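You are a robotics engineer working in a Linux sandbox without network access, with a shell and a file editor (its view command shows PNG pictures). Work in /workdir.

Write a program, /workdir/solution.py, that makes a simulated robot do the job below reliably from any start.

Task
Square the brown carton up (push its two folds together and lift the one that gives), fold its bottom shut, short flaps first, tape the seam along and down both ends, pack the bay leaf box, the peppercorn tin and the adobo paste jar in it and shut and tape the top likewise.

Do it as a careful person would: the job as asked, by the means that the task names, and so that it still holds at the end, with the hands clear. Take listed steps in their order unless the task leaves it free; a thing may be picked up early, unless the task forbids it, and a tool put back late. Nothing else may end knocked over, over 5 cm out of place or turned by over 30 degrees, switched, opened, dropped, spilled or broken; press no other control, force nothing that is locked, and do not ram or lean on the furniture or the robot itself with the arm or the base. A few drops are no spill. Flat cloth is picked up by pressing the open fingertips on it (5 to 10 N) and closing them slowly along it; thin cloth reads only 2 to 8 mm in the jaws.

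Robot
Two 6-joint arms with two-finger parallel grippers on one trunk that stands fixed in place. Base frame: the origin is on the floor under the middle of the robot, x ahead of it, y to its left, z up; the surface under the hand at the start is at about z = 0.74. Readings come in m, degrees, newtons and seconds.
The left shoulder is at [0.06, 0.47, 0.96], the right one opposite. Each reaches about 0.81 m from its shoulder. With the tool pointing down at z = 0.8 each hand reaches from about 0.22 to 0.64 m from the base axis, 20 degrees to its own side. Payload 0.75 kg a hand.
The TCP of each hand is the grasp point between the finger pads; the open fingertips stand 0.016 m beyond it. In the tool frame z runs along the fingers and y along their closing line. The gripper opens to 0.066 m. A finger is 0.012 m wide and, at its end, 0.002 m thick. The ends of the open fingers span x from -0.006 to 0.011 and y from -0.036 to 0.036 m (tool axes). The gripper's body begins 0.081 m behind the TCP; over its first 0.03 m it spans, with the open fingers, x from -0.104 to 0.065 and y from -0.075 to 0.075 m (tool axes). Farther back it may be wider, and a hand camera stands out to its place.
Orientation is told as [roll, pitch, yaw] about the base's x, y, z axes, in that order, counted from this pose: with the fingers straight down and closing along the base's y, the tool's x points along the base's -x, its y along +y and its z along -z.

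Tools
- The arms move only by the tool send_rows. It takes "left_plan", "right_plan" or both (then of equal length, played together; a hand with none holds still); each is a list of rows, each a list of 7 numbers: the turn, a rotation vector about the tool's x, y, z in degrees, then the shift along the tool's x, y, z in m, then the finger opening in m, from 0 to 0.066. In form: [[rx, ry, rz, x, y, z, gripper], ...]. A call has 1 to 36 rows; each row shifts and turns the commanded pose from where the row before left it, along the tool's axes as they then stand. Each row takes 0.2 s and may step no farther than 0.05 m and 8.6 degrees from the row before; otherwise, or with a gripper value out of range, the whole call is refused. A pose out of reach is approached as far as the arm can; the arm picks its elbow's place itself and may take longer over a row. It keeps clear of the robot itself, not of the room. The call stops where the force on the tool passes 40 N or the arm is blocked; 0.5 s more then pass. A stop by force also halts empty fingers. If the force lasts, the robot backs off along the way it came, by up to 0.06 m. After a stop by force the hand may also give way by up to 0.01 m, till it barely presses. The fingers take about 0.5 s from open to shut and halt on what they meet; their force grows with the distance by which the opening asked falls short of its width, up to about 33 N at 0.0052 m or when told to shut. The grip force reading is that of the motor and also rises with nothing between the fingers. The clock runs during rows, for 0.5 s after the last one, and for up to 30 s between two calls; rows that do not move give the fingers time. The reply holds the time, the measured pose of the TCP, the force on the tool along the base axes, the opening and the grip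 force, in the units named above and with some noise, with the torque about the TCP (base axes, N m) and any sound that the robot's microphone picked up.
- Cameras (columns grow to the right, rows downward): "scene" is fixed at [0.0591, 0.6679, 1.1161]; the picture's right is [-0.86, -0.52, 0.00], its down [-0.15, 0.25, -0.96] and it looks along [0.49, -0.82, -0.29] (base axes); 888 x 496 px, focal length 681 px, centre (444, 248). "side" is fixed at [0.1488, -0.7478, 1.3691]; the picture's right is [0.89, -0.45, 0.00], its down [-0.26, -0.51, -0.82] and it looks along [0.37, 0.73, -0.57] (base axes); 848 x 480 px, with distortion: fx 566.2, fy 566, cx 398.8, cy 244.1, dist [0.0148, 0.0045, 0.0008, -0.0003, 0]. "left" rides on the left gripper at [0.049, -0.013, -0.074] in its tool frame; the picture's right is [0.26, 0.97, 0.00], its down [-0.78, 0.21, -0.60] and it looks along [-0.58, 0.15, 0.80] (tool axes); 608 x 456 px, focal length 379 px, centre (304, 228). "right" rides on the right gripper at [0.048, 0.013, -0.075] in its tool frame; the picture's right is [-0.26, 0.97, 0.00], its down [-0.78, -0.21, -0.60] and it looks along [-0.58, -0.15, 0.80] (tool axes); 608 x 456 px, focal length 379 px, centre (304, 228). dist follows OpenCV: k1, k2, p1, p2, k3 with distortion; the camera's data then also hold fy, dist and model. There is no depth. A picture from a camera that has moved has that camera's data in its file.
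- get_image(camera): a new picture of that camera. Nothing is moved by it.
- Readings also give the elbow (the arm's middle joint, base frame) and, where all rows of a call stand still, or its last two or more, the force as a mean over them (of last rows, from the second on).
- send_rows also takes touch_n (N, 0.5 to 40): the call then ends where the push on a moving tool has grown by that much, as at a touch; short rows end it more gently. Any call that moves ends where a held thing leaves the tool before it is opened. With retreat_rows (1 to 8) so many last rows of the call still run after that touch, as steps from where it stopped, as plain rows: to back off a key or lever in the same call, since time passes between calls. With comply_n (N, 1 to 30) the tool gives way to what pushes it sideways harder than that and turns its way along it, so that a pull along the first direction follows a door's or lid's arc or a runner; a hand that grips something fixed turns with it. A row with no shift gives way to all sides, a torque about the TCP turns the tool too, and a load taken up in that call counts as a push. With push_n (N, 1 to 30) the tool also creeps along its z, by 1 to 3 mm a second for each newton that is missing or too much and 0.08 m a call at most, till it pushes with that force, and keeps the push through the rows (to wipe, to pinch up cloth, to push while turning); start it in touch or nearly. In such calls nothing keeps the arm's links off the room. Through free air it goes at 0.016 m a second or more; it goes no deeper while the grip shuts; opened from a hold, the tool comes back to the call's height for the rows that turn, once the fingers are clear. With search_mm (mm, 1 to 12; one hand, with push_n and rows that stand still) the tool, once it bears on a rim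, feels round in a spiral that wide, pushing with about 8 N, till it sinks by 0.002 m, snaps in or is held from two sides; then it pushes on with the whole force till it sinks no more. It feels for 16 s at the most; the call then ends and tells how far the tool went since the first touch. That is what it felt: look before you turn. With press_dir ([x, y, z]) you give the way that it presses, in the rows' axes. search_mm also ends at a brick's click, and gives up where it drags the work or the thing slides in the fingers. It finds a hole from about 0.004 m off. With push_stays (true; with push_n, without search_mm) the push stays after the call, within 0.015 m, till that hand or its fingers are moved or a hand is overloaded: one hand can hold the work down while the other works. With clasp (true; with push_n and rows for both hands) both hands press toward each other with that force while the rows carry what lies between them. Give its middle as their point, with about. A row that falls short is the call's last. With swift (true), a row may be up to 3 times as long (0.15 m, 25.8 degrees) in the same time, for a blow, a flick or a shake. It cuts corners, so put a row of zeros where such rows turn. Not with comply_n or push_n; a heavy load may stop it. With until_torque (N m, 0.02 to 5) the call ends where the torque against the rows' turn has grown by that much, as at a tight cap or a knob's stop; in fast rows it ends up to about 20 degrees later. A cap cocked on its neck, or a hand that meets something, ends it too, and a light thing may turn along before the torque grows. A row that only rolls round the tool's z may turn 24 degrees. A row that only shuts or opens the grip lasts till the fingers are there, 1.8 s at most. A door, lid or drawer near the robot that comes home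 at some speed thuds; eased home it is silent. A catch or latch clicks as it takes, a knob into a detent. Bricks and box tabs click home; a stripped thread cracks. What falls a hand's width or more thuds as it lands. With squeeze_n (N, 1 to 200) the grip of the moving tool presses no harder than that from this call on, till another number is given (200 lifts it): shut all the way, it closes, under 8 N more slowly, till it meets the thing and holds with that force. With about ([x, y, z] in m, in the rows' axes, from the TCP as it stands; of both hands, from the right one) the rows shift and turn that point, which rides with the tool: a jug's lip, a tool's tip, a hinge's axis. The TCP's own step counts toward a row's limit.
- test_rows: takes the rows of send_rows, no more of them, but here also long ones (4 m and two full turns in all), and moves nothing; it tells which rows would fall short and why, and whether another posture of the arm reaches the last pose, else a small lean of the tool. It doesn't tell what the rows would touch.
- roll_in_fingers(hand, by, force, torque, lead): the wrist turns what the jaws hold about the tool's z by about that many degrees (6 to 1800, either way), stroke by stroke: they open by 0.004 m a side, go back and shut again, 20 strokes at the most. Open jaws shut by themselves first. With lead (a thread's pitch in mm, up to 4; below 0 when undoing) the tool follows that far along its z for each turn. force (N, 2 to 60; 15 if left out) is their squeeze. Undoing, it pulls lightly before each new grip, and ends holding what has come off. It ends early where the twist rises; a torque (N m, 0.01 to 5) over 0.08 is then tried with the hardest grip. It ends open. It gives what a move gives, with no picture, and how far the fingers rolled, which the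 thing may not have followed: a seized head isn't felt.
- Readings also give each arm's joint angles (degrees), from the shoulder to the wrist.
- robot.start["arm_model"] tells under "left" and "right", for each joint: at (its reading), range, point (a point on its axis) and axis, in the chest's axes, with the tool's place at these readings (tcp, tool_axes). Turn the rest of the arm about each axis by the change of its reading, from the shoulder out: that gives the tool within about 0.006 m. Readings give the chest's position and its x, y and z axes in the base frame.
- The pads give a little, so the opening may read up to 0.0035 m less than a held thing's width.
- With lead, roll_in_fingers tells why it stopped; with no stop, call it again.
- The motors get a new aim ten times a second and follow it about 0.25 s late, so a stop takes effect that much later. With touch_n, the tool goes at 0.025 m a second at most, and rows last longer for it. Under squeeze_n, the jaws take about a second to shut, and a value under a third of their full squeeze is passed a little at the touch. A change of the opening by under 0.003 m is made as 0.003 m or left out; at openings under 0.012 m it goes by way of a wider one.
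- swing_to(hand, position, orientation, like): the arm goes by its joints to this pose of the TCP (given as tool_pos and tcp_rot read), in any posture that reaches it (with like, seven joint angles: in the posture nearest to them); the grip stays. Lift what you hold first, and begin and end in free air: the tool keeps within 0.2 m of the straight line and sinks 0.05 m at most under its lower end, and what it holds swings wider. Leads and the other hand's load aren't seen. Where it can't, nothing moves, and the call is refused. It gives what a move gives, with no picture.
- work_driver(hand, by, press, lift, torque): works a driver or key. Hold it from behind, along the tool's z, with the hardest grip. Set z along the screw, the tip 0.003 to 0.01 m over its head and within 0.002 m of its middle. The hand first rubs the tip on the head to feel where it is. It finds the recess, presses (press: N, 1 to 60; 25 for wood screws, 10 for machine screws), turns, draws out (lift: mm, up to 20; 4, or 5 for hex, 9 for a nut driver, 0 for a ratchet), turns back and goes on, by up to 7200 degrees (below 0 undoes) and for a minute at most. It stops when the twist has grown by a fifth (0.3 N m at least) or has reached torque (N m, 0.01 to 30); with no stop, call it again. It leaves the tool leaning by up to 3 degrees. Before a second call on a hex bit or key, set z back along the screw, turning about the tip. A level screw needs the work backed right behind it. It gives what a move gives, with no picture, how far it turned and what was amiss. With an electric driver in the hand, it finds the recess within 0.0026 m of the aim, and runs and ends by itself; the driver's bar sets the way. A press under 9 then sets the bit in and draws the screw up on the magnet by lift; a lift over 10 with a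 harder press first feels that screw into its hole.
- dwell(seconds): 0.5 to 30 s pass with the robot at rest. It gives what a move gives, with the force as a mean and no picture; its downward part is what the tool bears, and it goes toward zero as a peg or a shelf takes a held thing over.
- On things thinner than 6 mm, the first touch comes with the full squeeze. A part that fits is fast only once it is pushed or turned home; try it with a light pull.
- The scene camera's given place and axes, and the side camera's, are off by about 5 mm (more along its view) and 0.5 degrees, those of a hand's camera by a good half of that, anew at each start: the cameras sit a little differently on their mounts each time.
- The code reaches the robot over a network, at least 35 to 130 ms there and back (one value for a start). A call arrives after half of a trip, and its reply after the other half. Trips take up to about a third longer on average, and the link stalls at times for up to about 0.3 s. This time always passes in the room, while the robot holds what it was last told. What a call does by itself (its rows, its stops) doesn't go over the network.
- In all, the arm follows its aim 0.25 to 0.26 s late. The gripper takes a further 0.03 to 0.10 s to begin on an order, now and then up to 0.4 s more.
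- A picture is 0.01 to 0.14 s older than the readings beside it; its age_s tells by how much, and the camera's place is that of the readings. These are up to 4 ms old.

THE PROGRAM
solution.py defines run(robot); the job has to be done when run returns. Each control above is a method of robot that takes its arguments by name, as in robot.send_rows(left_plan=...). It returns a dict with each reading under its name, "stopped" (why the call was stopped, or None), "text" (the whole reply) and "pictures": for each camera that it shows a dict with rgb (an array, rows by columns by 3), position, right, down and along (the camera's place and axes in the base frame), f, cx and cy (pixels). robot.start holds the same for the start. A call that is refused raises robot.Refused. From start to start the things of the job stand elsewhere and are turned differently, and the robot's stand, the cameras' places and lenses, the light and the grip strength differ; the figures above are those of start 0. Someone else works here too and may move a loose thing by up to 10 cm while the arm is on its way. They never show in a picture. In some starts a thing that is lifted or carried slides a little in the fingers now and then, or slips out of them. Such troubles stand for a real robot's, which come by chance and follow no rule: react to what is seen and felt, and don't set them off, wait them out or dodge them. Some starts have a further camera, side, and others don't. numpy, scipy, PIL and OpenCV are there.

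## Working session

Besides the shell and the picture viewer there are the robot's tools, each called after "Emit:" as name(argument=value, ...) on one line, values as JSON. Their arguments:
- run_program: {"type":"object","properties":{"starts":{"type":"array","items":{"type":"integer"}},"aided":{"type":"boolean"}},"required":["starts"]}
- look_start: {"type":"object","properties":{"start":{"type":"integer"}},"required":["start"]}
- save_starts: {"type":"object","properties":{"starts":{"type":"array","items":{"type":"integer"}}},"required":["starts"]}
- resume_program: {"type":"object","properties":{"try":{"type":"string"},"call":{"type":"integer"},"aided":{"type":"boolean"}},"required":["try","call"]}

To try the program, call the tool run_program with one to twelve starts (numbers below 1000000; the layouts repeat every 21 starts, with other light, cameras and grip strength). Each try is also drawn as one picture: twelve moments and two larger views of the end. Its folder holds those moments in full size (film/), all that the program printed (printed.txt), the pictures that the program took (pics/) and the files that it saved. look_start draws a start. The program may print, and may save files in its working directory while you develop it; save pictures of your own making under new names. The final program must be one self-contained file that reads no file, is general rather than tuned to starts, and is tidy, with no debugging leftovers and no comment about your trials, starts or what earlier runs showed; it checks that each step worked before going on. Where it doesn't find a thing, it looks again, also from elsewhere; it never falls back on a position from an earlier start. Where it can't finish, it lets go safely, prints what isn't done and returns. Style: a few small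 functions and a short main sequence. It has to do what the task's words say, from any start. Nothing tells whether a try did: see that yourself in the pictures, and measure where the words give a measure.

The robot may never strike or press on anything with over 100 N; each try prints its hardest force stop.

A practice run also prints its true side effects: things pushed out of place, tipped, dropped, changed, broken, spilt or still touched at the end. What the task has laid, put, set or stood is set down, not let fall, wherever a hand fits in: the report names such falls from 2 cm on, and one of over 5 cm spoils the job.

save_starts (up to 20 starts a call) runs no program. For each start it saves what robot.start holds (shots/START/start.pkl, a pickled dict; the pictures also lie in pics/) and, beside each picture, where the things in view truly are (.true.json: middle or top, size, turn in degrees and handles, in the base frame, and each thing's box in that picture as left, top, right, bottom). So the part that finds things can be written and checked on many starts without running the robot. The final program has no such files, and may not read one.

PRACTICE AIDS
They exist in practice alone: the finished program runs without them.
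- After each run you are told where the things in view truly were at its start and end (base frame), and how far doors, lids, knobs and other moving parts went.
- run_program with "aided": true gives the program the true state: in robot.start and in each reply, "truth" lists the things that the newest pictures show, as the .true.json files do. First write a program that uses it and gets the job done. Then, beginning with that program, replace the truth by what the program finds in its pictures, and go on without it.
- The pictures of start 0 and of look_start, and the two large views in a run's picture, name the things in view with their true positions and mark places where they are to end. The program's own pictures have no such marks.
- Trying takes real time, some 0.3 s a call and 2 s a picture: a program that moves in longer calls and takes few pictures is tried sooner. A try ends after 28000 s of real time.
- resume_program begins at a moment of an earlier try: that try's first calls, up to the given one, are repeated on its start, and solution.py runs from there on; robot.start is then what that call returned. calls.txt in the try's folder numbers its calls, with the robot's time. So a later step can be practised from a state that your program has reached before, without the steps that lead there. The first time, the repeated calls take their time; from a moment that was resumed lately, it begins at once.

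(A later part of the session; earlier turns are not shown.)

```bash
cd /workdir && cat src/b_arm.py
```

```text
# ---------------------------------------------------------------- arms

TIP = V(0.002, 0, 0.016)
EASY_WRIST = V(0, 0, 1.5, 0, 1.5, 0)


def with_tip(point, axes, grip=0, push=NONE, tip=TIP):
    """The pose (place, axes, opening, push) that has a point of the fingers at a point of the room."""
    return point - axes @ tip, axes, grip, push


def raised(pose, height):
    return pose[0] + Z * height, pose[1], pose[2], NONE


def in_reach(side, pose):
    """A pose, drawn toward the shoulder as far as the arm needs."""
    p, R = pose[:2]
    for _ in range(40):
        if np.linalg.norm(p - R[:, 2] * HAND - SHOULDER[side]) > 0.57:
            p = p + 0.005 * unit((SHOULDER[side] - p) * V(1, 1, 0))
    return (p, *pose[1:])


def above(poses, height):
    """The poses of both hands, raised and within reach."""
    return [in_reach(side, raised(pose, height)) for side, pose in zip(SHOULDER, poses)]


def way_out(arm):
    """Poses that take a hand's push off, back it away a little and lift it, if it is low or holds the gun."""
    p, R = arm.at
    lift = np.clip(1.05 - p[2], 0.06 * (arm.load[0] > 0), 0.17)
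    back = (p - R[:, 2] * V(0.015, 0.015, 0), R, arm.grip, NONE)
    poses = (p, *back[1:]), back, in_reach(arm.side, raised(back, lift))
    return [pose for pose in poses if lift and inverse(arm.side, *pose[:2]) is not None]


class Arm:
    """One arm. Poses are true ones: the errors of the readings are allowed for."""

    def __init__(self, side, reply):
        self.side = side
        self.errors = np.zeros(12)      # joint offsets, then shift and turn of the camera on its mount
        self.grey = np.zeros(2)         # the tint that the table has in its camera
        self.way = np.zeros(6)          # the direction in which each joint last moved
        self.trim = np.zeros(6)         # how much each joint was measured to lag beyond the model
        self.grip, self.push = OPEN, np.zeros(3)
        self.load = (0.0, np.zeros(3))  # mass in the hand, and its centre in the tool's frame
        self.lever = np.zeros(3)        # where the push acts, in the tool's frame
        self.adrift = False             # whether a stop has left its commanded pose in doubt
        self.read(reply)
        self.aim = (forward(side, self.reading)[0] + V(0.001, 0, 0.0055), DOWN)
        self.target = self.reading.copy()

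    def read(self, reply):
        get = lambda name: np.array(reply[f'{self.side}_{name}'], float)
        q = np.radians(np.delete(get('joint angles'), 2)) * JOINT_SIGNS[self.side]
        R = Rotation.from_euler('xyz', get('tcp_rot'), degrees=True).as_matrix() @ DOWN
        self.reading = refine(self.side, q, get('tool_pos'), R)
        self.force, self.opening = get('wrist_force'), float(get('opening'))

    @property
    def at(self):
        return forward(self.side, self.reading + self.errors[:6])

    @property
    def goal(self):
        return forward(self.side, self.target + self.errors[:6])

    @property
    def pose(self):
        return (*self.goal, self.grip, self.push)

    def point(self, local):
        """Where a point of the tool is."""
        p, R = self.at
        return p + R @ local

    def solve(self, p, R, near):
        """Joint angles for a pose: within their limits, or hardly farther out than they are."""
        q, now = posture(self.side, p, R, near), self.reading + self.errors[:6]
        if q is None or np.any(q < np.minimum(JOINT_MIN, now - 0.03)) or np.any(q > np.maximum(JOINT_MAX, now + 0.03)):
            raise Trouble(f'the {self.side} hand cannot reach {np.round(p, 3)}')
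        return q

    def steps(self, path):
        """A path in joint readings, with the opening and push at each."""
        q, steps = self.target + self.errors[:6], []
        for p, R, grip, push in path:
            q = self.solve(p, R, q)
            steps.append((q - self.errors[:6], grip, push))
        return steps

    def strain(self):
        """How far the soft joints give under the hand's push and load."""
        weight, R = 9.81 * self.load[0] * Z, self.goal[1]
        wrench = np.r_[self.push + weight, np.cross(R @ self.load[1], weight) + np.cross(R @ self.lever, self.push)]
        return jacobian(self.side, self.target).T @ wrench / STIFFNESS

    def command(self):
        return forward(self.side, self.target - lag(self.side, self.target, self.way) - self.trim + self.strain())

    def row(self, q, grip, push):
        """The row that takes the commanded pose to where it must be for the hand to push so at q."""
        self.way = np.clip(self.way + (q - self.target) / math.radians(0.4), -1, 1)
        self.target, self.grip, self.push = q, grip, push
        (p, R), (p0, R0) = self.command(), self.aim
        twist, shift = np.degrees(rotvec(R0.T @ R)), R0.T @ (p - p0)
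        twist *= min(1, 8.5 / (np.linalg.norm(twist) + 1e-9))
        shift *= min(1, 0.049 / (np.linalg.norm(shift) + 1e-9))
        self.aim = (p0 + R0 @ shift, R0 @ spin(np.radians(twist)))
        return [float(value) for value in (*twist, *shift, grip)]

    def compliance(self):
        """How far the hand gives to a force, as a matrix."""
        J = jacobian(self.side, self.target)[:3]
        return J / STIFFNESS @ J.T

    def miss(self):
        return self.goal[0] - self.at[0]

    def halted(self):
        """After a stop the commanded pose is the measured one."""
        self.target, self.push = self.reading.copy(), np.zeros(3)
        self.trim[:] = 0
        self.aim, self.adrift = self.command(), True

    def line(self, *keys, step=0.03, after=None):
        """Poses along straight lines through keys (place, axes, opening, push); None keeps a value."""
        poses = list(after or [])
        for key in keys:
            p0, R0, _, f0 = last = poses[-1] if poses else self.pose
            p1, R1, grip, f1 = (old if new is None else new for new, old in zip((*key, None, None, None), last))
            twist = rotvec(R0.T @ R1)
            n = math.ceil(max(np.linalg.norm(p1 - p0) / step, angle_between(R0, R1) / 6.5,
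                              np.linalg.norm(f1 - f0) / 4, 1) - 1e-6)
            poses += [(p0 + (p1 - p0) * t, R0 @ spin(twist * t), grip, f0 + (f1 - f0) * t)
                      for t in np.arange(1, n + 1) / n]
        return poses

    def swing(self, p, R, grip, near):
        """Poses along an even move of the joints; where the wrist passes through straight, it moves alone."""
        first, last = self.target + self.errors[:6], self.solve(p, R, near)
        keys = [first, last]
        if first[4] * last[4] < 0:
            straight = first + (last - first) * first[4] / (first[4] - last[4])
            keys[1:1] = [straight + np.eye(6)[4] * np.clip(q[4], -0.23, 0.15) for q in (first, last)]
        poses = []
        for q0, q1 in zip(keys, keys[1:]):
            fine = [forward(self.side, q0 + (q1 - q0) * t) for t in np.linspace(0, 1, 21)]
            pace = max(max(np.linalg.norm(a[0] - b[0]) / 0.035, angle_between(a[1], b[1]) / 7)
                       for a, b in zip(fine, fine[1:]))
            n = max(1, math.ceil(pace * 20), math.ceil(np.abs(q1 - q0).max() / 0.2))
            poses += [(*forward(self.side, q0 + (q1 - q0) * i / n), grip, NONE) for i in range(1, n + 1)]
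        return poses


class Rig:
    """Both arms and their cameras."""

    def __init__(self, robot):
        self.robot = robot
        self.arms = self.left, self.right = Arm('left', robot.start), Arm('right', robot.start)
        self.heard = ''
        self.doubted = None             # where a thing was last missed from close by

    def move(self, left=None, right=None, shortfall=0.012, **options):
        """Plays lists of poses; a hand that is stopped, or falls short by more than is allowed, is trouble."""
        paths = {arm: arm.steps(path) for arm, path in zip(self.arms, (left, right)) if path}
        count = max(map(len, paths.values()), default=0)
        for first in range(0, count, 36):
            rows = range(first, min(count, first + 36))
            plans = {arm.side + '_plan': [arm.row(*path[min(i, len(path) - 1)]) for i in rows]
                     for arm, path in paths.items()}
            reply = self.robot.send_rows(**plans, **options)
            self.left.read(reply)
            self.right.read(reply)
            self.heard = reply.get('heard', '')
            halted = [arm for arm in paths if reply['stopped']
                      or f'{arm.side} hand out of reach' in reply['text'] and np.linalg.norm(arm.miss()) > shortfall]
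            for arm in halted:
                arm.halted()
            if halted:
                raise Trouble(reply['stopped'] or f'the {halted[0].side} hand fell short')
            if 'thud' in self.heard and self.right.load[0] > 0.4:
                raise Trouble('the tape gun was heard to fall')

    def go(self, left, right, step=0.03):
        """Moves each hand that is given a pose there along a straight line."""
        self.move(*[pose and arm.line(pose, step=step) for arm, pose in zip(self.arms, (left, right))])

    def travel(self, left, right, near=(EASY_WRIST, EASY_WRIST)):
        """Swings each hand that is given a pose there through free air, and sees that it arrives."""
        paths = [pose and arm.swing(*pose[:3], like) for arm, pose, like in zip(self.arms, (left, right), near)]
        self.move(*paths, shortfall=np.inf)
        for arm, path in zip(self.arms, paths):
            if path and (np.abs(arm.reading - arm.target).max() > 0.2 or np.linalg.norm(arm.miss()) > 0.02):
                say('    REPOSTURE', arm.side, np.degrees(arm.reading - arm.target).round())
                self.anchor(arm)

    def anchor(self, arm):
        """Gives an arm its commanded pose and posture outright, where rows only add to the last."""
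        p, R = arm.command()
        try:
            reply = self.robot.swing_to(
                hand=arm.side, position=p.tolist(),
                orientation=Rotation.from_matrix(R @ DOWN).as_euler('xyz', degrees=True).tolist(),
                like=np.insert(np.degrees(arm.target * JOINT_SIGNS[arm.side]), 2, 0).tolist())
        except self.robot.Refused as refusal:
            arm.halted()
            raise Trouble(f'the {arm.side} arm cannot swing: {refusal}') from None
        arm.aim, arm.adrift = (p, R), False
        arm.read(reply)

    def follow(self, hands, angles, strength=1.15):
        """Bends a flap by the poses hands(angle, strength), and adapts the strength to how the flap keeps up."""
        for angle in angles:
            pushes = [strong[3] - weak[3] for weak, strong in zip(hands(angle, 0), hands(angle, 1))]
            for _ in range(3):
                self.go(*hands(angle, strength), 0.007)
                behind = sum(push @ arm.miss() for arm, push in zip(self.arms, pushes))
                give = sum(push @ arm.compliance() @ push for arm, push in zip(self.arms, pushes))
                show(f'follow {angle} k{strength:.2f} lag{1000 * behind / np.linalg.norm(pushes, axis=1).max():.0f}')
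                strength = np.clip(strength + np.clip(0.6 * behind / give, -0.25, 0.2), 0.5, 1.9)
                if behind < 0.007 * np.linalg.norm(pushes, axis=1).max():
                    break
        return strength

    def one(self, arm, path, **options):
        self.move(**{arm.side: path}, **options)

    def wait(self, seconds):
        reply = self.robot.dwell(seconds=seconds)
        for arm in self.arms:
            arm.read(reply)

    def settle(self, *arms, within=0.0015):
        """Corrects hands in free air till they are where they were sent."""
        for _ in range(3):
            again = {}
            for arm in arms:
                if np.linalg.norm(arm.miss()) > within:
                    miss = arm.reading - arm.target
                    wrong = np.abs(miss) > np.radians([0.08, 0.08, 0.08, 0.3, 0.15, 0.6])
                    arm.trim += miss * wrong
                    arm.way[wrong] = -np.sign(miss[wrong])
                    again[arm.side] = [arm.pose]
            if not again:
                break
            self.move(**again)

    def look(self, arm):
        return View(arm, self.robot.get_image(camera=arm.side)['pictures'][arm.side])
```

```bash
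cd /workdir && cat src/h_plan.py && cat src/e_carton.py
```

```text
# ---------------------------------------------------------------- choosing where to work

HAND_PARTS = (((-0.017, 0.027), (-0.075, 0.075), (-0.1, -0.076)), ((0.027, 0.068), (-0.035, 0.035), (-0.095, -0.073)),
              ((-0.04, 0.035), (-0.035, 0.035), (-0.23, -0.1)), ((-0.12, -0.063), (-0.045, 0.045), (-0.142, -0.1)))
HAND_POINTS = np.vstack([block(*[np.linspace(low, high, 2 + int((high - low) / 0.035)) for low, high in part])
                         for part in HAND_PARTS])
PLATFORM = V(0.19, 0.83)                         # the front and the top of what the arms stand on
FLAT_RIM = flat_outline()[0][::3] * V(1, 1, 0)


def rim_points(kind):
    """Points round the foot of a thing."""
    *half, radius, _ = kind.hull
    steps = block(np.linspace(-1, 1, 9), (-1, 1), [0]), block((-1, 1), np.linspace(-1, 1, 9), [0])
    return np.array([step * V(*half, 0) + radius * unit(step) for step in np.vstack(steps)])


def distance_beyond(*excess):
    """The distance from a body, given how far points lie beyond its faces; below zero within it."""
    return np.linalg.norm(np.maximum(excess, 0), axis=0) + np.minimum(np.max(excess, axis=0), 0)


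def over(value, limit, scale):
    return (max(0.0, value - limit) / scale) ** 2


class Room:
    """Where the things stand, and between which distances from the robot there is known to be bare table."""

    def __init__(self, front, back):
        self.front, self.back, self.things = front, back, {}
        self.parking = None             # where the gun lies between its uses

    def note(self, kind, site):
        self.things[kind.name] = (kind, site)
        return site

    def site(self, kind):
        return self.things[kind.name][1]

    def gap(self, points, without=()):
        """The least distance from points to a thing; below zero within one."""
        least = 1.0
        for kind, site in self.things.values():
            if not any(kind is other for other in without):
                *half, radius, top = kind.hull
                local = (points - site.place) @ site.axes
                side = distance_beyond(*(np.abs(local[:, :2]) - half).T) - radius
                least = min(least, distance_beyond(side, local[:, 2] - top).min())
        return least

    def crowding(self, points, without=()):
        """A cost that grows as a thing's foot comes near other things or the back of the table."""
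        return over(-self.gap(points, without), -0.022, 0.008) + over(points[:, 0].max(), self.back - 0.005, 0.008)

    def strain(self, side, pose, without=(), margin=0.018):
        """A cost that grows as a hand nears the end of its reach, a straight wrist, the robot's frame or a thing."""
        p, R, grip = pose[:3]
        wrist = p - R[:, 2] * HAND
        span, q = np.linalg.norm(wrist - SHOULDER[side]), posture(side, p, R)
        hand = p + np.vstack([HAND_POINTS, *finger_points(grip)]) @ R.T
        joints = 30 if q is None else over(0.3, q[4], 0.05) + over(q[1], JOINT_MAX[1] - 0.06, 0.02)
        return (joints + over(span, 0.568, 0.008) + over(0.2, span, 0.02)
                + over(0.02, distance_beyond(*(hand[:, ::2] - PLATFORM).T).min(), 0.006)
                + over(-self.gap(hand, without), -margin, 0.008))

    def strains(self, pairs, without=()):
        return [self.strain(side, pose, without) for pair in pairs for side, pose in zip(SHOULDER, pair)]


def best_site(costs, liked, seeds, leeway=V(0.05, 0.05, 10), present=None):
    """The site with the least costs and nearest to one that is liked; the present one if that will do."""
    site = lambda x: Site(liked.place + V(x[0], x[1], 0), liked.yaw + x[2])
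    score = lambda x: -sum(costs(site(x))) - np.sum((x / leeway) ** 2)
    x = max((climb(score, V(*seed), V(0.03, 0.03, 8)) for seed in seeds), key=score)
    say('    site', site(x).place[:2].round(3), '%.0f' % site(x).yaw, 'cost %.1f' % -score(x), {i: round(float(c), 1) for i, c in enumerate(costs(site(x))) if c > 0.5}, present and 'present %.1f' % -score(V(*(present.place - liked.place)[:2], present.yaw - liked.yaw)) or '')
    if present and score(V(*(present.place - liked.place)[:2], present.yaw - liked.yaw)) > score(x) - 1.5:
        return present
    return site(x)


SEEDS = [(0, 0, 0), (-0.06, -0.03, 0), (0.03, -0.02, -15), (0, -0.05, 20)]
HOME = Site(V(0.41, -0.18, TABLE), -98)


def squaring_site(room, start, without=()):
    """Where both hands get at the flat carton's folds, and can clasp it once it is open."""
    def costs(flat):
        pairs = [(at_left_fold(flat, 0.008), at_right_fold(flat, 0, gap=0.015)),
                 (at_left_fold(flat, 0.018, 0.002, 38), at_right_fold(flat, 138)),
                 tumbling(flat.moved(u=-0.008), UPEND, False, 0.02)]
        slid = swivelled(flat, start.yaw - flat.yaw)
        return [*room.strains(pairs, without), over(0.36, flat.place[0], 0.01), 1.5 * (abs(flat.yaw - start.yaw) > 0.1),
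                *[room.crowding(site.points(FLAT_RIM), without) for site in (start.toward(slid, 0.6), slid, flat)]]
    seeds = [(0, -0.03, start.yaw + 95), (-0.03, -0.07, start.yaw + 95), *SEEDS]
    return best_site(costs, Site(V(0.4, -0.11, TABLE), -95), seeds, V(0.05, 0.05, 20), start)


def swivelling_site(room, start, goal):
    """Where on its way to a goal the flat carton can be swivelled."""
    degrees = goal.yaw - start.yaw

    def costs(flat):
        pose = swivelling(flat, degrees, 0, 0.015)
        return [room.strain('right', pose),
                *[room.crowding(swivelled(flat, degrees * share).points(FLAT_RIM)) for share in (0, 0.5, 1)]]
    return best_site(costs, swivelled(goal, -degrees), SEEDS[:1], V(0.02, 0.02, 0.01))


def folding_poses(rim):
    return [(left_on_short(rim, 80), right_on_short(rim, -rim.u, -18)),
            (left_on_near(rim, -30), wedging(rim, -0.12, OPEN)),
            (left_on_near(rim, 72), wedging(rim, 0, OPEN)),
            (bracing(rim, 0.025), right_on_far(rim, -10))]


def taping_poses(rim):
    return [(holding(rim), rolling(rim, u, 0.07)) for u in (0.2, -0.02)]


def closing_site(room, carton, without, present=None):
    """Where the upper flaps can be shut and taped."""
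    def costs(box):
        rim = carton.but(site=box).rim
        pairs = taping_poses(rim) + ([] if carton.flaps == SHUT else folding_poses(rim))
        return [*room.strains(pairs, without), room.crowding(box.points(rim_points(BOX)), without)]
    return best_site(costs, HOME, SEEDS, V(0.06, 0.06, 10), present)


def landing_site(room, how, liked, free):
    """Where near a liked site a tumble can end, with some free space between the carton and other things."""
    def costs(box):
        foot = box.points(rim_points(BOX))
        return [*room.strains([tumbling(box, how, True, gap) for gap in (0, 0.035)], [GUN]), room.crowding(foot, [GUN]),
                over(-room.gap(foot, [GUN]), -free, 0.015)]
    return best_site(costs, liked, SEEDS[:1], V(0.04, 0.05, 8))


def lying_site(room):
    def costs(box):
        pairs = [tumbling(box, LAY_BACK, True, 0.02), tumbling(box, STAND_UP, False, 0.02)]
        foot = box.points(block((-END, 0, END), (-0.055, 0.127), [0]))
        return [*room.strains(pairs, [GUN]), room.crowding(foot, [GUN])]
    return best_site(costs, HOME, SEEDS)


def turning_site(room, carton):
    """Where the carton can be turned end for end."""
    def costs(box):
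        pairs = [steering(rim, wall, 0.015)
                 for stop, came in ((Site(box.place, -130), 180), (Site(box.place, -220), 270))
                 for rim, wall in ((led_to(carton, stop), came), (carton.but(site=stop).rim, came + 90))]
        circle = box.points(drum(0, 0, math.hypot(END, SIDE_WALL) - 0.01, [0]))
        return [*room.strains(pairs, [GUN, BOX]), room.crowding(circle, [GUN, BOX])]
    return best_site(costs, HOME, SEEDS[:2], V(0.06, 0.06, 90), carton.site)


def shifting(room, carton, goal):
    """The tumble without a turn that takes the carton to a goal, clasped as near to its middle as the arms allow."""
    def cost(how):
        pairs = [tumbling(site, how, False, gap) for site in (carton.site, goal) for gap in (0, 0.02)]
        return sum(room.strains(pairs, [GUN, BOX])) + (how.offset[1] / 0.02) ** 2
    return min((Tumble(carton.lie, carton.lie, 0, V(0, v, 0.034), -14) for v in np.linspace(-0.04, 0.04, 9)), key=cost)


def parking_site(room, home, flat, boxes):
    """Where near its home the gun is out of the way of the flat carton and the right hand."""
    poses = [at_right_fold(flat, 0, gap=0.015)] + [tumbling(box, how, done, 0.03)[1] for box, how, done in boxes]

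    def costs(gun):
        alone = Room(room.front, room.back)
        alone.note(GUN, gun)
        return [*[alone.strain('right', pose, margin=0.022) for pose in poses],
                over(home.place[1] - gun.place[1], 0.19, 0.005),
                over(-alone.gap(flat.points(FLAT_RIM)), -0.03, 0.008),
                alone.strain('right', raised(pivoting(gun, 44), 0.07), [GUN])]
    return best_site(costs, home, [(0, 0, 0), (0, -0.18, 0)], V(0.02, 0.1, 5))
# ---------------------------------------------------------------- moving and squaring the carton

def slide(rig, flat, place):
    """Presses both fingertips on the middle of the flat carton and slides it over the table."""
    arm, down, way = rig.right, -8 * Z, place - flat.place
    start = with_tip(flat.at(0.075, 0, 0.0125), pointing(flat.yaw + 180, 0), OPEN)
    rig.travel(None, raised(start, 0.07))
    rig.go(None, raised(start, 0.015))
    rig.settle(arm)
    rig.move(right=arm.line(start, (None, None, None, down), step=0.005))
    rig.go(None, (start[0] + way, None, None, down + 2 * unit(way)), 0.008)
    rig.go(None, (arm.goal[0] + arm.miss() * V(1, 1, 0),), 0.008)
    show('slid')
    above = (*arm.at, OPEN, NONE)
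    rig.move(right=arm.line(above, raised(above, 0.06), step=0.015))


def swivelled(flat, degrees):
    """The flat carton's site after a turn about the middle of where it bears on the table."""
    return flat.moved(u=0.06, yaw=degrees).moved(u=-0.06)


def swivelling(flat, degrees, share, gap=0):
    """The fingertips on an edge of the flat carton's right end, when it has made a share of a turn."""
    edge, lean = (-0.135 - gap, -20) if degrees > 0 else (0.132 + gap, 0)
    point = swivelled(flat, degrees * share).at(0.215, edge, 0.004)
    return with_tip(point, turn(flat.u, lean) @ pointing(flat.yaw + 180, 0))


def swivel(rig, flat, degrees):
    """Turns the flat carton by pushing on that edge."""
    start = swivelling(flat, degrees, 0, 0.015)
    rig.travel(None, raised(start, 0.08))
    rig.go(None, raised(start, 0.015))
    rig.settle(rig.right)
    rig.go(None, start, 0.005)
    rig.move(right=rig.right.line(*[swivelling(flat, degrees, share) for share in np.linspace(0, 1, 6)],
                                  swivelling(flat, degrees, 1, 0.01), step=0.006))
    show('swivelled %.0f' % degrees)
    rig.go(None, raised(rig.right.pose, 0.08), 0.02)


LEFT_EDGE, RIGHT_EDGE = V(-0.002, 0, 0.016), V(0.0025, -OPEN / 2, 0.016)


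def at_left_fold(flat, gap=0, height=-0.001, tilt=24, push=NONE):
    """The shut fingers, tilted so that with one corner on the table the other is as high as the crease."""
    axes = frame(flat.u * sind(tilt) - Z * cosd(tilt), -flat.u)
    return with_tip(flat.at(-0.12 - gap, 0, height), axes, 0, push, V(0.007, 0, 0.016))


def at_right_fold(flat, angle, push=NONE, gap=0, lift=0):
    """The outer finger on the right fold, when the walls have risen by an angle."""
    tilt, depth = np.interp(angle, (30, 75), (25, 16)), np.interp(angle, (12, 45), (-0.0035, 0.004))
    fold = flat.at(0.112 + WIDE * cosd(angle) + gap, 0, 0.005 + WIDE * sind(angle) + lift)
    axes = frame(-flat.u * sind(tilt) - Z * cosd(tilt), -flat.v)
    return with_tip(fold, axes, OPEN, push, RIGHT_EDGE - Z * depth)


def squeezing(flat, angle, lift=0, tilt=24, force=21):
    """Both hands pushing the two folds together along the line between them."""
    force = np.interp(angle, (12, 22, 45, 90), (force, 12, 6, 4))
    push = force * unit(flat.axes @ V(LONG + WIDE * cosd(angle), 0, WIDE * sind(angle)))
    down = -Z * np.interp(angle, (15, 30), (5, 1))
    return (at_left_fold(flat, tilt=np.interp(angle, (30, 75), (tilt, 38)), push=flat.u * (push @ flat.u) + down),
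            at_right_fold(flat, angle, -push, lift=np.interp(angle, (15, 60), (lift, -0.003))))


def meet_right_fold(rig, flat, height):
    """Brings the right fingertip against its fold at just a height; returns the lift that it takes to get there."""
    lift = height - TABLE - 0.0082
    for _ in range(5):
        rig.go(None, at_right_fold(flat, 0, gap=0.02, lift=lift), 0.005)
        rig.go(None, at_right_fold(flat, 0, lift=lift), 0.005)
        wrong = rig.right.point(RIGHT_EDGE)[2] - height
        say('    meet %.1f' % (wrong * 1000))
        if abs(wrong) < 0.0007:
            break
        lift -= 0.8 * wrong
    return lift


def spring_open(rig, flat):
    """Pushes the folds together and lifts the right one till it gives; returns how the fingers are set."""
    span = lambda: np.linalg.norm(rig.right.point(RIGHT_EDGE) - rig.left.point(LEFT_EDGE))
    rig.go(None, at_right_fold(flat, 0, -4 * Z, gap=0.023, lift=-0.009), 0.004)
    table = np.clip(rig.right.point(RIGHT_EDGE)[2] - 0.00085, TABLE - 0.004, TABLE + 0.004)
    for height, tilt, force in ((0.0093, 24, 21), (0.0085, 21, 24), (0.0102, 24, 26), (0.009, 27, 26)):
        lift = meet_right_fold(rig, flat, table + height)
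        rig.go(*squeezing(flat, 0, lift, tilt, force))
        before = span()
        rig.move(*zip(*[squeezing(flat, angle, lift, tilt, force) for angle in range(2, 17, 2)]))
        show('probe table %.1f span %.1f shrink %.1f' % ((table - TABLE) * 1000, before * 1000, (before - span()) * 1000))
        if 0.0018 < before - span() < 0.009:
            return lift, tilt
        rig.move(*zip(*[squeezing(flat, angle, lift, tilt, force * angle / 16) for angle in range(14, -1, -2)]))
    raise Trouble('the folds did not give')


def square(rig, flat, first):
    """Raises the walls of the lying carton from an angle to well past square, from which they spring back."""
    left, right = rig.left, rig.right
    rig.travel(at_left_fold(flat, 0.01, 0.09), at_right_fold(flat, first, gap=0.015, lift=0.09))
    rig.go(at_left_fold(flat, 0.008, 0.012), at_right_fold(flat, first, gap=0.015, lift=0.01), 0.02)
    rig.settle(left, right)
    rig.go(at_left_fold(flat, 0.008, push=-5 * Z), at_right_fold(flat, first, gap=0.015), 0.004)
    flat, setting = flat.moved(u=-0.008), ()
    if first < 6:
        first, setting = 16, spring_open(rig, flat)
    else:
        rig.go(None, at_right_fold(flat, first), 0.005)
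        rig.go(*squeezing(flat, first))
    for angles in (range(2, 31, 2), range(33, 85, 3)):
        if angles[-1] > first:
            rig.move(*zip(*[squeezing(flat, angle, *setting) for angle in angles if angle > first]))
            show('arc')
            if max(np.linalg.norm(arm.miss()) for arm in rig.arms) > 0.022:
                raise Trouble('the walls did not rise with the fingers')
    pressing = lambda angle: at_right_fold(flat, angle, lift=np.interp(angle, (114, 138), (-0.004, 0.004)), push=(
        -Z * np.interp(angle, (85, 95, 105, 120), (10, 7, 4, 2.5)) - flat.u * np.interp(angle, (85, 105), (2, 0))))
    rig.go(None, pressing(84))
    show('press')
    away = [at_left_fold(flat, gap, height, 38) for gap, height in ((0.01, 0.006), (0.04, 0.09), (0.15, 0.17))]
    rig.move(left=left.line(*away))
    rig.move(right=[pressing(angle) for angle in np.linspace(87, 138, 18)])
    rig.wait(6)
    show('over')
    rig.move(right=[at_right_fold(flat, angle, lift=0.004) for angle in np.linspace(135, 90, 16)])
    rig.move(right=right.line(at_right_fold(flat, 90, gap=0.004, lift=0.01),
                              at_right_fold(flat, 90, gap=0.02, lift=0.07), step=0.012))
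    show('free')


def clasping(site, height, angle, offset, roll, gap=0, force=0):
    """Both hands on the end walls of a carton that is turned by an angle about its length."""
    axes = site.axes @ turn(X, angle)
    middle = site.at(0, 0, height) + axes @ offset
    left = frame(site.u * cosd(9) - Z * sind(9), -site.v)
    right = axes @ turn(X, roll) @ frame(-X * cosd(10) - Z * sind(10), -Z)
    return (with_tip(middle - site.u * (END + gap), left, 0, site.u * force, V(0.002, 0, 0.0165)),
            with_tip(middle + site.u * (END + gap), right, 0.054, -site.u * force, V(0.004, 0, 0.0165)))


# How the carton lies before and after, its turn about its length, where it is clasped, the right hand's roll.
Tumble = namedtuple('Tumble', 'before after angle offset roll')
UPEND = Tumble('lying', 'inverted', -90, V(0, -0.02, 0.04), -24)
LAY_BACK = Tumble('inverted', 'lying', 90, V(0, 0.04, 0.018), -114)
STAND_UP = Tumble('lying', 'upright', 90, V(0, 0.032, 0.035), -114)


def tumbling(site, how, done, gap=0, force=0):
    """The clasp before or after a tumble."""
    return clasping(site, MIDDLE[how.after if done else how.before], how.angle * done, how.offset, how.roll, gap, force)


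def check_clasp(rig):
    span = np.linalg.norm(rig.right.point(TIP) - rig.left.point(TIP))
    show('clasp %.0f' % (span * 1000))
    if span < 2 * END - 0.012:
        raise Trouble('the carton has slipped from between the hands')


def tumble(rig, start, end, how):
    """Clasps the carton by its end walls, lifts it, gives it its turn and sets it down."""
    rig.travel(*above(tumbling(start, how, False, 0.06), 0.1), (EASY_WRIST, V(0, 0, 1.5, 1.5, 1.5, 0)))
    rig.go(*tumbling(start, how, False, 0.02))
    rig.settle(*rig.arms)
    rig.go(*tumbling(start, how, False), 0.007)
    rig.go(*tumbling(start, how, False, 0, 10))
    top = 0.17 if how.angle else MIDDLE[how.before] + 0.025
    lifting = [(start, height, 0) for height in np.linspace(MIDDLE[how.before], top, 10)[1:]]
    turning = [(start.toward(end, t), top, how.angle * t) for t in np.linspace(0, 1, 19)[1:]]
    for stages in (lifting[:3], lifting[3:], turning):
        check_clasp(rig)
        rig.move(*zip(*[clasping(*stage, how.offset, how.roll, 0, 10) for stage in stages]))
    check_clasp(rig)
    rig.go(*tumbling(end, how, True, 0, 10), 0.007)
    show('down')
    rig.go(*tumbling(end, how, True))
    rig.go(*tumbling(end, how, True, 0.02), 0.007)
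    rig.go(*above(tumbling(end, how, True, 0.07), 0.125))
    show('free')


def steering(rim, wall, gap=0, force=0):
    """Two fingertips on opposite walls, the left one on the wall that faces so many degrees from the carton's yaw."""
    line, veer = heading(rim.yaw + wall), 0.3 * (rim.yaw + wall - 95)
    reach = gap + (SIDE_WALL if wall % 180 else END)
    return [with_tip(rim.at(0, 0, -0.018) + line * side * reach, axes, 0, -line * side * force)
            for side, axes in ((1, pointing(veer - 75, 74)), (-1, pointing(veer + 100, 62) @ turn(Z, 16)))]


def led_to(carton, site):
    """The rim to steer for if the carton is to end at a site; when full, it trails the fingers."""
    return carton.but(site=Site(site.place + V(-0.01, 0.004, 0), site.yaw - 5) if carton.lie == 'upright' else site).rim


def steer(rig, start, end):
    """Holds the carton between two fingertips and turns it on the table, by a quarter turn at most."""
    wall = 90 * round((95 - (start.yaw + end.yaw) / 2) / 90)
    rig.travel(*above(steering(start, wall, 0.03), 0.13))
    rig.go(*steering(start, wall, 0.015), 0.02)
    rig.settle(*rig.arms)
    rig.go(*steering(start, wall), 0.006)
    rig.go(*steering(start, wall, 0, 8))
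    show('clasp')
    count = 2 + int(max(abs(end.yaw - start.yaw) / 3.5, np.linalg.norm(end.place - start.place) / 0.007))
    rig.move(*zip(*[steering(start.toward(end, t), wall, 0, 8) for t in np.linspace(0, 1, count)]))
    show('turned')
    rig.go(*steering(end, wall))
    rig.go(*steering(end, wall, 0.02), 0.007)
    rig.go(*above(steering(end, wall, 0.035), 0.14))
```

```bash
cd /workdir && cat src/a_geo.py && cat rs && cat /tmp/t5.py && cat mk.sh mkt.sh
```

```text
import itertools
import math
from collections import namedtuple

import cv2
import numpy as np
from scipy.ndimage import map_coordinates
from scipy.optimize import least_squares
from scipy.spatial.transform import Rotation

X, Y, Z = np.eye(3)
NONE = np.zeros(3)
TABLE = 0.74
OPEN = 0.066


class Trouble(Exception):
    """A step cannot be finished."""


# ---------------------------------------------------------------- geometry

def V(*values):
    return np.array(values, float)


def unit(v):
    return np.asarray(v, float) / np.linalg.norm(v)


def spin(vector):
    """Rotation matrix of a rotation vector in radians."""
    return Rotation.from_rotvec(vector).as_matrix()


def turn(axis, degrees):
    return spin(unit(axis) * math.radians(degrees))


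def rotvec(R):
    return Rotation.from_matrix(R).as_rotvec()


def angle_between(A, B):
    return math.degrees(math.acos(min(1, max(-1, (np.sum(A * B) - 1) / 2))))


def frame(z, x):
    """Axes whose z is given and whose x is as near to the given one as can be."""
    z = unit(z)
    x = unit(x - z * (x @ z))
    return np.column_stack([x, np.cross(z, x), z])


def rx(a):
    c, s = math.cos(a), math.sin(a)
    return np.array([[1, 0, 0], [0, c, -s], [0, s, c]])


def ry(a):
    c, s = math.cos(a), math.sin(a)
    return np.array([[c, 0, s], [0, 1, 0], [-s, 0, c]])


def rz(a):
    c, s = math.cos(a), math.sin(a)
    return np.array([[c, -s, 0], [s, c, 0], [0, 0, 1]])


def sind(degrees):
    return math.sin(math.radians(degrees))


def cosd(degrees):
    return math.cos(math.radians(degrees))


def heading(azimuth):
    return V(cosd(azimuth), sind(azimuth), 0)


def bearing(vector):
    return math.degrees(math.atan2(vector[1], vector[0]))


def block(x, y, z):
    return np.array(list(itertools.product(x, y, z)))


def drum(x, y, radius, z):
    return np.array([V(x, y, height) + radius * heading(azimuth) for azimuth in range(0, 360, 15) for height in z])


class Site:
    """A level frame. On the carton, u runs along its length to the right and v away from the robot."""

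    def __init__(self, place, yaw):
        self.place, self.yaw, self.axes = np.array(place, float), float(yaw), rz(math.radians(yaw))
        self.u, self.v = self.axes.T[:2]

    def at(self, u, v, z=0):
        return self.place + self.axes @ V(u, v, z)

    def moved(self, u=0, v=0, z=0, yaw=0):
        return Site(self.at(u, v, z), self.yaw + yaw)

    def points(self, local):
        return self.place + local @ self.axes.T

    def near(self, other, distance, degrees):
        return np.linalg.norm(self.place - other.place) < distance and abs(self.yaw - other.yaw) < degrees

    def facing(self, yaw):
        """This site, or else the same turned end for end, whichever is nearer to a yaw."""
        return Site(self.place, yaw + (self.yaw - yaw + 90) % 180 - 90)

    def toward(self, other, share):
        return Site(self.place + (other.place - self.place) * share, self.yaw + (other.yaw - self.yaw) * share)


# ---------------------------------------------------------------- kinematics

DOWN = np.diag([-1.0, 1.0, -1.0])
SHOULDER = {'left': V(0.06, 0.47, 0.96), 'right': V(0.06, -0.47, 0.96)}
JOINT_SIGNS = {'left': V(-1, 1, 1, -1, 1, -1), 'right': V(1, 1, 1, 1, 1, 1)}
JOINT_MIN = np.radians([-172, -102, 4, -170, -102, -170])
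JOINT_MAX = np.radians([172, 68, 175, 170, 123, 170])
STIFFNESS = V(80, 160, 280, 85, 250, 13)
UPPER_ARM, FOREARM, HAND = V(0.06, 0, 0.3), 0.3, 0.1997
FLANGE = np.array([[0, 0, 1.0], [0, 1, 0], [-1, 0, 0]])


def chain(side, q):
    """The tool's place and axes, and a point on each joint's axis with its direction."""
    R1 = rz(q[0])
    R3 = R1 @ ry(q[1] + q[2] - math.pi / 2)
    R4 = R3 @ rx(q[3])
    R6 = R4 @ ry(q[4]) @ rx(q[5])
    shoulder = SHOULDER[side]
    elbow = shoulder + R1 @ ry(q[1]) @ UPPER_ARM
    wrist = elbow + R3[:, 0] * FOREARM
    points = np.array([shoulder, shoulder, elbow, wrist, wrist, wrist])
    axes = np.array([Z, R1[:, 1], R1[:, 1], R3[:, 0], R4[:, 1], R6[:, 0]])
    return wrist + R6[:, 0] * HAND, R6 @ FLANGE, points, axes


def pointing(azimuth, tilt):
    """Tool axes: tilted from straight down toward an azimuth."""
    return rz(math.radians(azimuth)) @ ry(math.radians(-tilt)) @ DOWN


def forward(side, q):
    return chain(side, q)[:2]


def jacobian(side, q):
    p, _, points, axes = chain(side, q)
    return np.vstack([np.cross(axes, p - points).T, axes.T])


def posture(side, p, R, near=None):
    """Joint angles for a pose, with the wrist bent the way nearest to near; None out of reach."""
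    d = p - R[:, 2] * HAND - SHOULDER[side]
    span, upper = np.linalg.norm(d), np.linalg.norm(UPPER_ARM)
    if not 0.1 < span < upper + FOREARM - 0.004:
        return None
    crank = math.atan2(UPPER_ARM[0], UPPER_ARM[2])
    rise = math.acos((upper ** 2 + span ** 2 - FOREARM ** 2) / (2 * upper * span))
    bend = math.acos((span ** 2 - upper ** 2 - FOREARM ** 2) / (2 * upper * FOREARM))
    arm = [math.atan2(d[1], d[0]), math.atan2(math.hypot(d[0], d[1]), d[2]) - rise - crank, bend + crank]
    M = (rz(arm[0]) @ ry(arm[1] + arm[2] - math.pi / 2)).T @ R @ FLANGE.T
    ways = [V(*arm, math.atan2(s * M[1, 0], -s * M[2, 0]), s * math.acos(min(1, max(-1, M[0, 0]))),
              math.atan2(s * M[0, 1], s * M[0, 2])) for s in (1, -1)]
    return ways[0] if near is None else min(ways, key=lambda way: np.abs(way - near).sum())


def inverse(side, p, R, near=None):
    """Likewise, but None also beyond the joints' limits."""
    q = posture(side, p, R, near)
    return q if q is not None and np.all(q > JOINT_MIN) and np.all(q < JOINT_MAX) else None


def refine(side, q, p, R):
    """Joint angles close to q that agree with a finely measured pose."""
    p0, R0 = forward(side, q)
    J = jacobian(side, q) * V(1, 1, 1, 0.1, 0.1, 0.1)[:, None]
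    return q + np.linalg.solve(J.T @ J + 1e-4 * np.eye(6), J.T @ np.r_[p - p0, 0.1 * rotvec(R @ R0.T)])


def lag(side, q, way):
    """How far the soft joints stay behind their aim: sag under the links' weight, and friction."""
    _, R, points, axes = chain(side, q)
    load = np.zeros(6)
    for joint, centre, mass in ((1, points[1:3].mean(0), 0.8), (2, points[2:4].mean(0), 0.75),
                                (5, points[3] + 0.09 * R[:, 2], 0.7)):
        load[:joint + 1] += (axes * np.cross(centre - points, -9.81 * mass * Z)).sum(1)[:joint + 1]
    friction = V(0.1, 0.25 + 0.085 * abs(load[1]), 0.45, 0.33, 0.3, 0.25)
    return np.radians(V(0, 0.13, 0.1, 0.4, 0.35, 0) * load - way * friction)


#!/bin/sh
cd /workdir; cp /tmp/t5.py dev/t5.py; echo "RUN, CALL = '$1', $2" >> dev/t5.py; ./mkt.sh t5.py
import re
def job_at(robot, run_dir, call):
    rig = restore(robot, run_dir, call); job = Job(rig); SPY.job = job; SPY.rig = rig
    L = pickle.load(open(f'/workdir/runs/{run_dir}/log.pkl', 'rb')); T = {}
    for e in L:
        if e['call'] <= call:
            for t in e['rep'].get('truth', []): T[t['name'].replace('brown carton ', '')] = dict(t, call=e['call'])
    SPY.truth.update(T)
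    m = re.search(r'front ([\d.]+) back ([\d.]+)', open(f'/workdir/runs/{run_dir}/log.txt').read()); room = job.room = Room(float(m[1]), float(m[2]))
    st = lambda n: Site(V(*T[n]['centre'][:2], TABLE), T[n]['yaw'])
    room.note(GUN, st('red tape gun')); room.note(TRAY, st('pink tray')); room.parking = job.gun_home = room.site(GUN)
    a, b = V(*T['left wall']['centre']), V(*T['right wall']['centre']); box = Site(V(*((a + b) / 2)[:2], TABLE), bearing(b - a)).facing(-98)
    job.carton = Carton(box, 'upright', STANDING, False, 0); job.guesses = [job.carton]
    job.waiting = [k for k in (BAY, TIN, JAR) if np.linalg.norm(st(k.name).place - box.place) > 0.1]
    for k in job.waiting: room.note(k, st(k.name))
    return job
def run(robot):
    job = job_at(robot, RUN, CALL)
    try: real_insist(job, lambda: job.pack(4 - len(job.waiting)) if job.waiting[:1] == [BAY] else None)
    except Exception: say('FAILED', traceback.format_exc()[-900:])
    say('END', job.waiting and [k.name for k in job.waiting], job.flaws)
#!/bin/sh
# dev build; STOP=name from the environment
cd /workdir; { cat src/[a-z]_*.py dev/h2.py; echo "STOP = '$STOP'"; } > solution.py; python3 -c "import ast;ast.parse(open('solution.py').read())"
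#!/bin/sh
cd /workdir; { cat src/[a-z]_*.py dev/h2.py dev/res.py dev/$1; echo "STOP = '$STOP'"; } > solution.py; python3 -c "import ast;ast.parse(open('solution.py').read())"
```

```bash
cd /workdir && grep -n -E 'site|CHECKPOINT|TROUBLE|front' runs/085_start474/log.txt | cut -c1-220 | head -50; sed -n 1,60p src/d_things.py | cut -c1-160
```

```text
2:    front 0.290 back 0.652 (0.652)
9:CHECKPOINT survey 46 t=90
10:    site [ 0.378 -0.15 ] -81 cost 2.8 {7: 1.5} present 488.8
11:    site [ 0.406 -0.185] -98 cost 0.0 {} 
12:    site [ 0.429 -0.18 ] -98 cost 0.1 {} 
13:    site [ 0.406 -0.185] -98 cost 0.0 {} 
14:    site [ 0.41  -0.191] -99 cost 0.1 {} 
15:    site [ 0.477 -0.195] -98 cost 5.1 {0: 1.6, 2: 1.1, 5: 0.8} 
16:    site [ 0.431 -0.67 ] -5 cost 0.3 {} 
17:    site [ 0.431 -0.644] -5 cost 0.1 {} 
33:CHECKPOINT plan 70 t=126
35:    site [ 0.378 -0.15 ] -81 cost 2.8 {7: 1.5} present 463.8
36:    site [ 0.4  -0.15] -99 cost 0.1 {} 
39:    site [ 0.378 -0.15 ] -81 cost 2.8 {7: 1.5} present 31.3
40:    site [ 0.429 -0.151] -106 cost 1.8 {} 
44:    site [ 0.4   -0.161] -76 cost 2.1 {} present 18.9
47:    site [ 0.408 -0.151] -74 cost 2.6 {2: 0.9} present 3.3
57:CHECKPOINT square 129 t=230
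65:CHECKPOINT upend 146 t=262
66:    site [ 0.406 -0.185] -98 cost 0.0 {} present 0.1
144:CHECKPOINT b_tape1 265 t=479
145:    site [ 0.41 -0.18] -98 cost 0.0 {} present 0.0
155:CHECKPOINT b_spin 307 t=557
156:    site [ 0.41 -0.18] -98 cost 0.0 {} present 0.1
187:CHECKPOINT b_tape2 358 t=645
195:CHECKPOINT back 375 t=679
203:CHECKPOINT stand 391 t=712
217:TROUBLE the bay leaf box has moved @ ['<lambda>', 'pack', 'pack_one', 'close_on', 'hover_over']
234:CHECKPOINT pack1 464 t=838
258:CHECKPOINT pack2 519 t=934
269:TROUBLE the right hand cannot reach [ 0.47  -0.192  0.99 ] @ ['<lambda>', 'pack', 'pack_one', 'put_in', 'move', 'steps', 'solve']
275:TROUBLE stopped in row 1 (right hand): the force on the tool passed its limit at 53 N (the readings are from after the stop); the commanded pose is now the measured one @ ['withdraw', '<lambda>', 'put_down', 'settle'
280:TROUBLE stopped in row 1 (right hand): the force on the tool passed its limit at 48 N (the readings are from after the stop); the commanded pose is now the measured one @ ['withdraw', '<lambda>', 'put_down', 'settle'
284:TROUBLE stopped in row 3 (right hand): the force on the tool passed its limit at 40 N (the readings are from after the stop); the commanded pose is now the measured one @ ['withdraw', 'move']
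306:CHECKPOINT pack3 597 t=1076
307:    site [ 0.429 -0.18 ] -98 cost 0.1 {} present 122.9
308:TROUBLE the left hand cannot reach [ 0.462 -0.025  0.831] @ ['tape_end', 'shut', 'carry', 'tumble', 'go', 'move', 'steps', 'solve']
310:    site [ 0.429 -0.18 ] -98 cost 0.1 {} present 114.7
311:TROUBLE the left hand cannot reach [ 0.46  -0.024  0.831] @ ['tape_end', 'shut', 'carry', 'tumble', 'go', 'move', 'steps', 'solve']
313:    site [ 0.429 -0.18 ] -98 cost 0.1 {} present 113.0
314:TROUBLE the left hand cannot reach [ 0.46  -0.024  0.831] @ ['tape_end', 'shut', 'carry', 'tumble', 'go', 'move', 'steps', 'solve']
316:    site [ 0.429 -0.18 ] -98 cost 0.1 {} present 115.1
317:TROUBLE the left hand cannot reach [ 0.46  -0.024  0.831] @ ['tape_end', 'shut', 'carry', 'tumble', 'go', 'move', 'steps', 'solve']
319:    site [ 0.429 -0.18 ] -98 cost 0.1 {} present 115.3
320:TROUBLE the left hand cannot reach [ 0.46  -0.024  0.831] @ ['tape_end', 'shut', 'carry', 'tumble', 'go', 'move', 'steps', 'solve']
322:    site [ 0.429 -0.18 ] -98 cost 0.1 {} present 114.8
323:TROUBLE the left hand cannot reach [ 0.46  -0.024  0.831] @ ['tape_end', 'shut', 'carry', 'tumble', 'go', 'move', 'steps', 'solve']
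325:    site [ 0.429 -0.18 ] -98 cost 0.1 {} present 115.1
326:TROUBLE the left hand cannot reach [ 0.461 -0.023  0.831] @ ['tape_end', 'shut', 'carry', 'tumble', 'go', 'move', 'steps', 'solve']
328:    site [ 0.429 -0.18 ] -98 cost 0.1 {} present 115.4


# ---------------------------------------------------------------- finding things

END, SIDE_WALL = 0.1135, 0.0785                  # from the carton's middle to the outside of its walls
MIDDLE = {'lying': 0.0785, 'inverted': 0.126, 'upright': 0.054}    # height of its middle over the table
RIM = 0.051                                      # from its middle to the creases of the flaps

# Hues from and to and least strength, against the table's tint; the pixels of print that are bridged.
Colour = namedtuple('Colour', 'low high least bridge', defaults=[0])
CARD = Colour(35, 85, 0.17)

# bodies: the parts that have the colour; hull: half length, half width, rounding and height; period: of its yaw
Kind = namedtuple('Kind', 'name colour bodies hull period')
BAY = Kind('bay leaf box', Colour(115, 165, 0.07, 6), [block((-0.045, 0.045), (-0.025, 0.025), [0.04])],
           (0.045, 0.025, 0, 0.04), 180)
TIN = Kind('peppercorn tin', Colour(-8, 22, 0.5), [drum(0, 0, 0.022, [0.044])], (0, 0, 0.0265, 0.045), 0)
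JAR = Kind('adobo paste jar', Colour(64, 92, 0.5), [drum(0, 0, 0.025, (0.036, 0.044))], (0, 0, 0.0265, 0.045), 0)
TRAY = Kind('tray', Colour(-25, 22, 0.16), [block((-0.085, 0.085), (-0.13, 0.13), (0, 0.013))],
            (0.07, 0.115, 0.015, 0.014), 180)
GUN = Kind('tape gun', Colour(-8, 76, 0.55),
           [drum(0.036, 0.01, 0.054, (0.005, 0.053)), block((-0.153, -0.026), (-0.028, -0.007), (0.014, 0.044))],
           (0.124, 0.033, 0.03, 0.06), 360)
FLAT = Kind('flat carton', CARD, [block((-0.184, 0.184), (-0.125, 0.125), (0.001, 0.01))],
            (0.185, 0.127, 0, 0.013), 180)
BOX = Kind('carton', CARD, None, (END, SIDE_WALL, 0.005, 0.185), 180)


def tipped(kind, bodies, up, forward, size):
    """A thing that stands on edge, its underside to its right; size is its half length, half width and height."""
    bodies = [body @ frame(up, forward) for body in bodies]
    foot = V(*bodies[0].mean(0)[:2], np.vstack(bodies)[:, 2].min())
    return kind._replace(bodies=[body - foot for body in bodies], hull=(*size[:2], 0, size[2]))


BAY_BLOCK = block((-0.045, 0.045), (-0.025, 0.025), (0, 0.036))
GUN_PARTS = [*GUN.bodies, drum(0.141, -0.05, 0.013, (0.005, 0.053))]
GUN_UPSIDE_DOWN = GUN._replace(bodies=[          # its plate hides most of the roll
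    np.array([point for point in drum(0.036, -0.01, 0.054, (0.005, 0.053)) if point[1] < -0.023]),
    block((-0.153, -0.044), (0.007, 0.028), (0.014, 0.044))])
# How a thing may look after a fall. The bay leaf box shows its colour on its sides only in good light.
LIES = {BAY.name: [BAY, BAY._replace(bodies=[BAY_BLOCK]), tipped(BAY, [BAY_BLOCK], -Y, X, (0.045, 0.018, 0.05)),
                   tipped(BAY, [BAY_BLOCK], X, Y, (0.025, 0.018, 0.09))],
        GUN.name: [GUN._replace(bodies=GUN_PARTS), GUN_UPSIDE_DOWN,
                   *[tipped(GUN, GUN_PARTS, heading(up), forward, (0.15, 0.025, 0.1))
                     for up, forward in ((-68, X), (-140, X), (83, -X))]]}


def fit_thing(views, kind, rough):
    """How well the pictures bear a thing out (pixels, and share of the outline), and its site near a rough one."""
    site = lambda x: Site(V(x[0], x[1], TABLE), x[2])
    x, share, pixels = fit_outline(views, kind.colour, lambda x: [site(x).points(body) for body in kind.bodies],
                                   (*rough.place[:2], rough.yaw), (0.02, 0.02, 15 * (kind.period > 0)))
    told(kind, site(x), f'share {share:.2f} views {len(views)} h {kind.hull[3]} px {pixels:.0f}')
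    return pixels, share, site(x)


def find(views, kind, middle, size):
    """The rough site of a thing within a square round a middle, or None."""
    height = TABLE + min(0.07, kind.bodies[0][:, 2].max())
```

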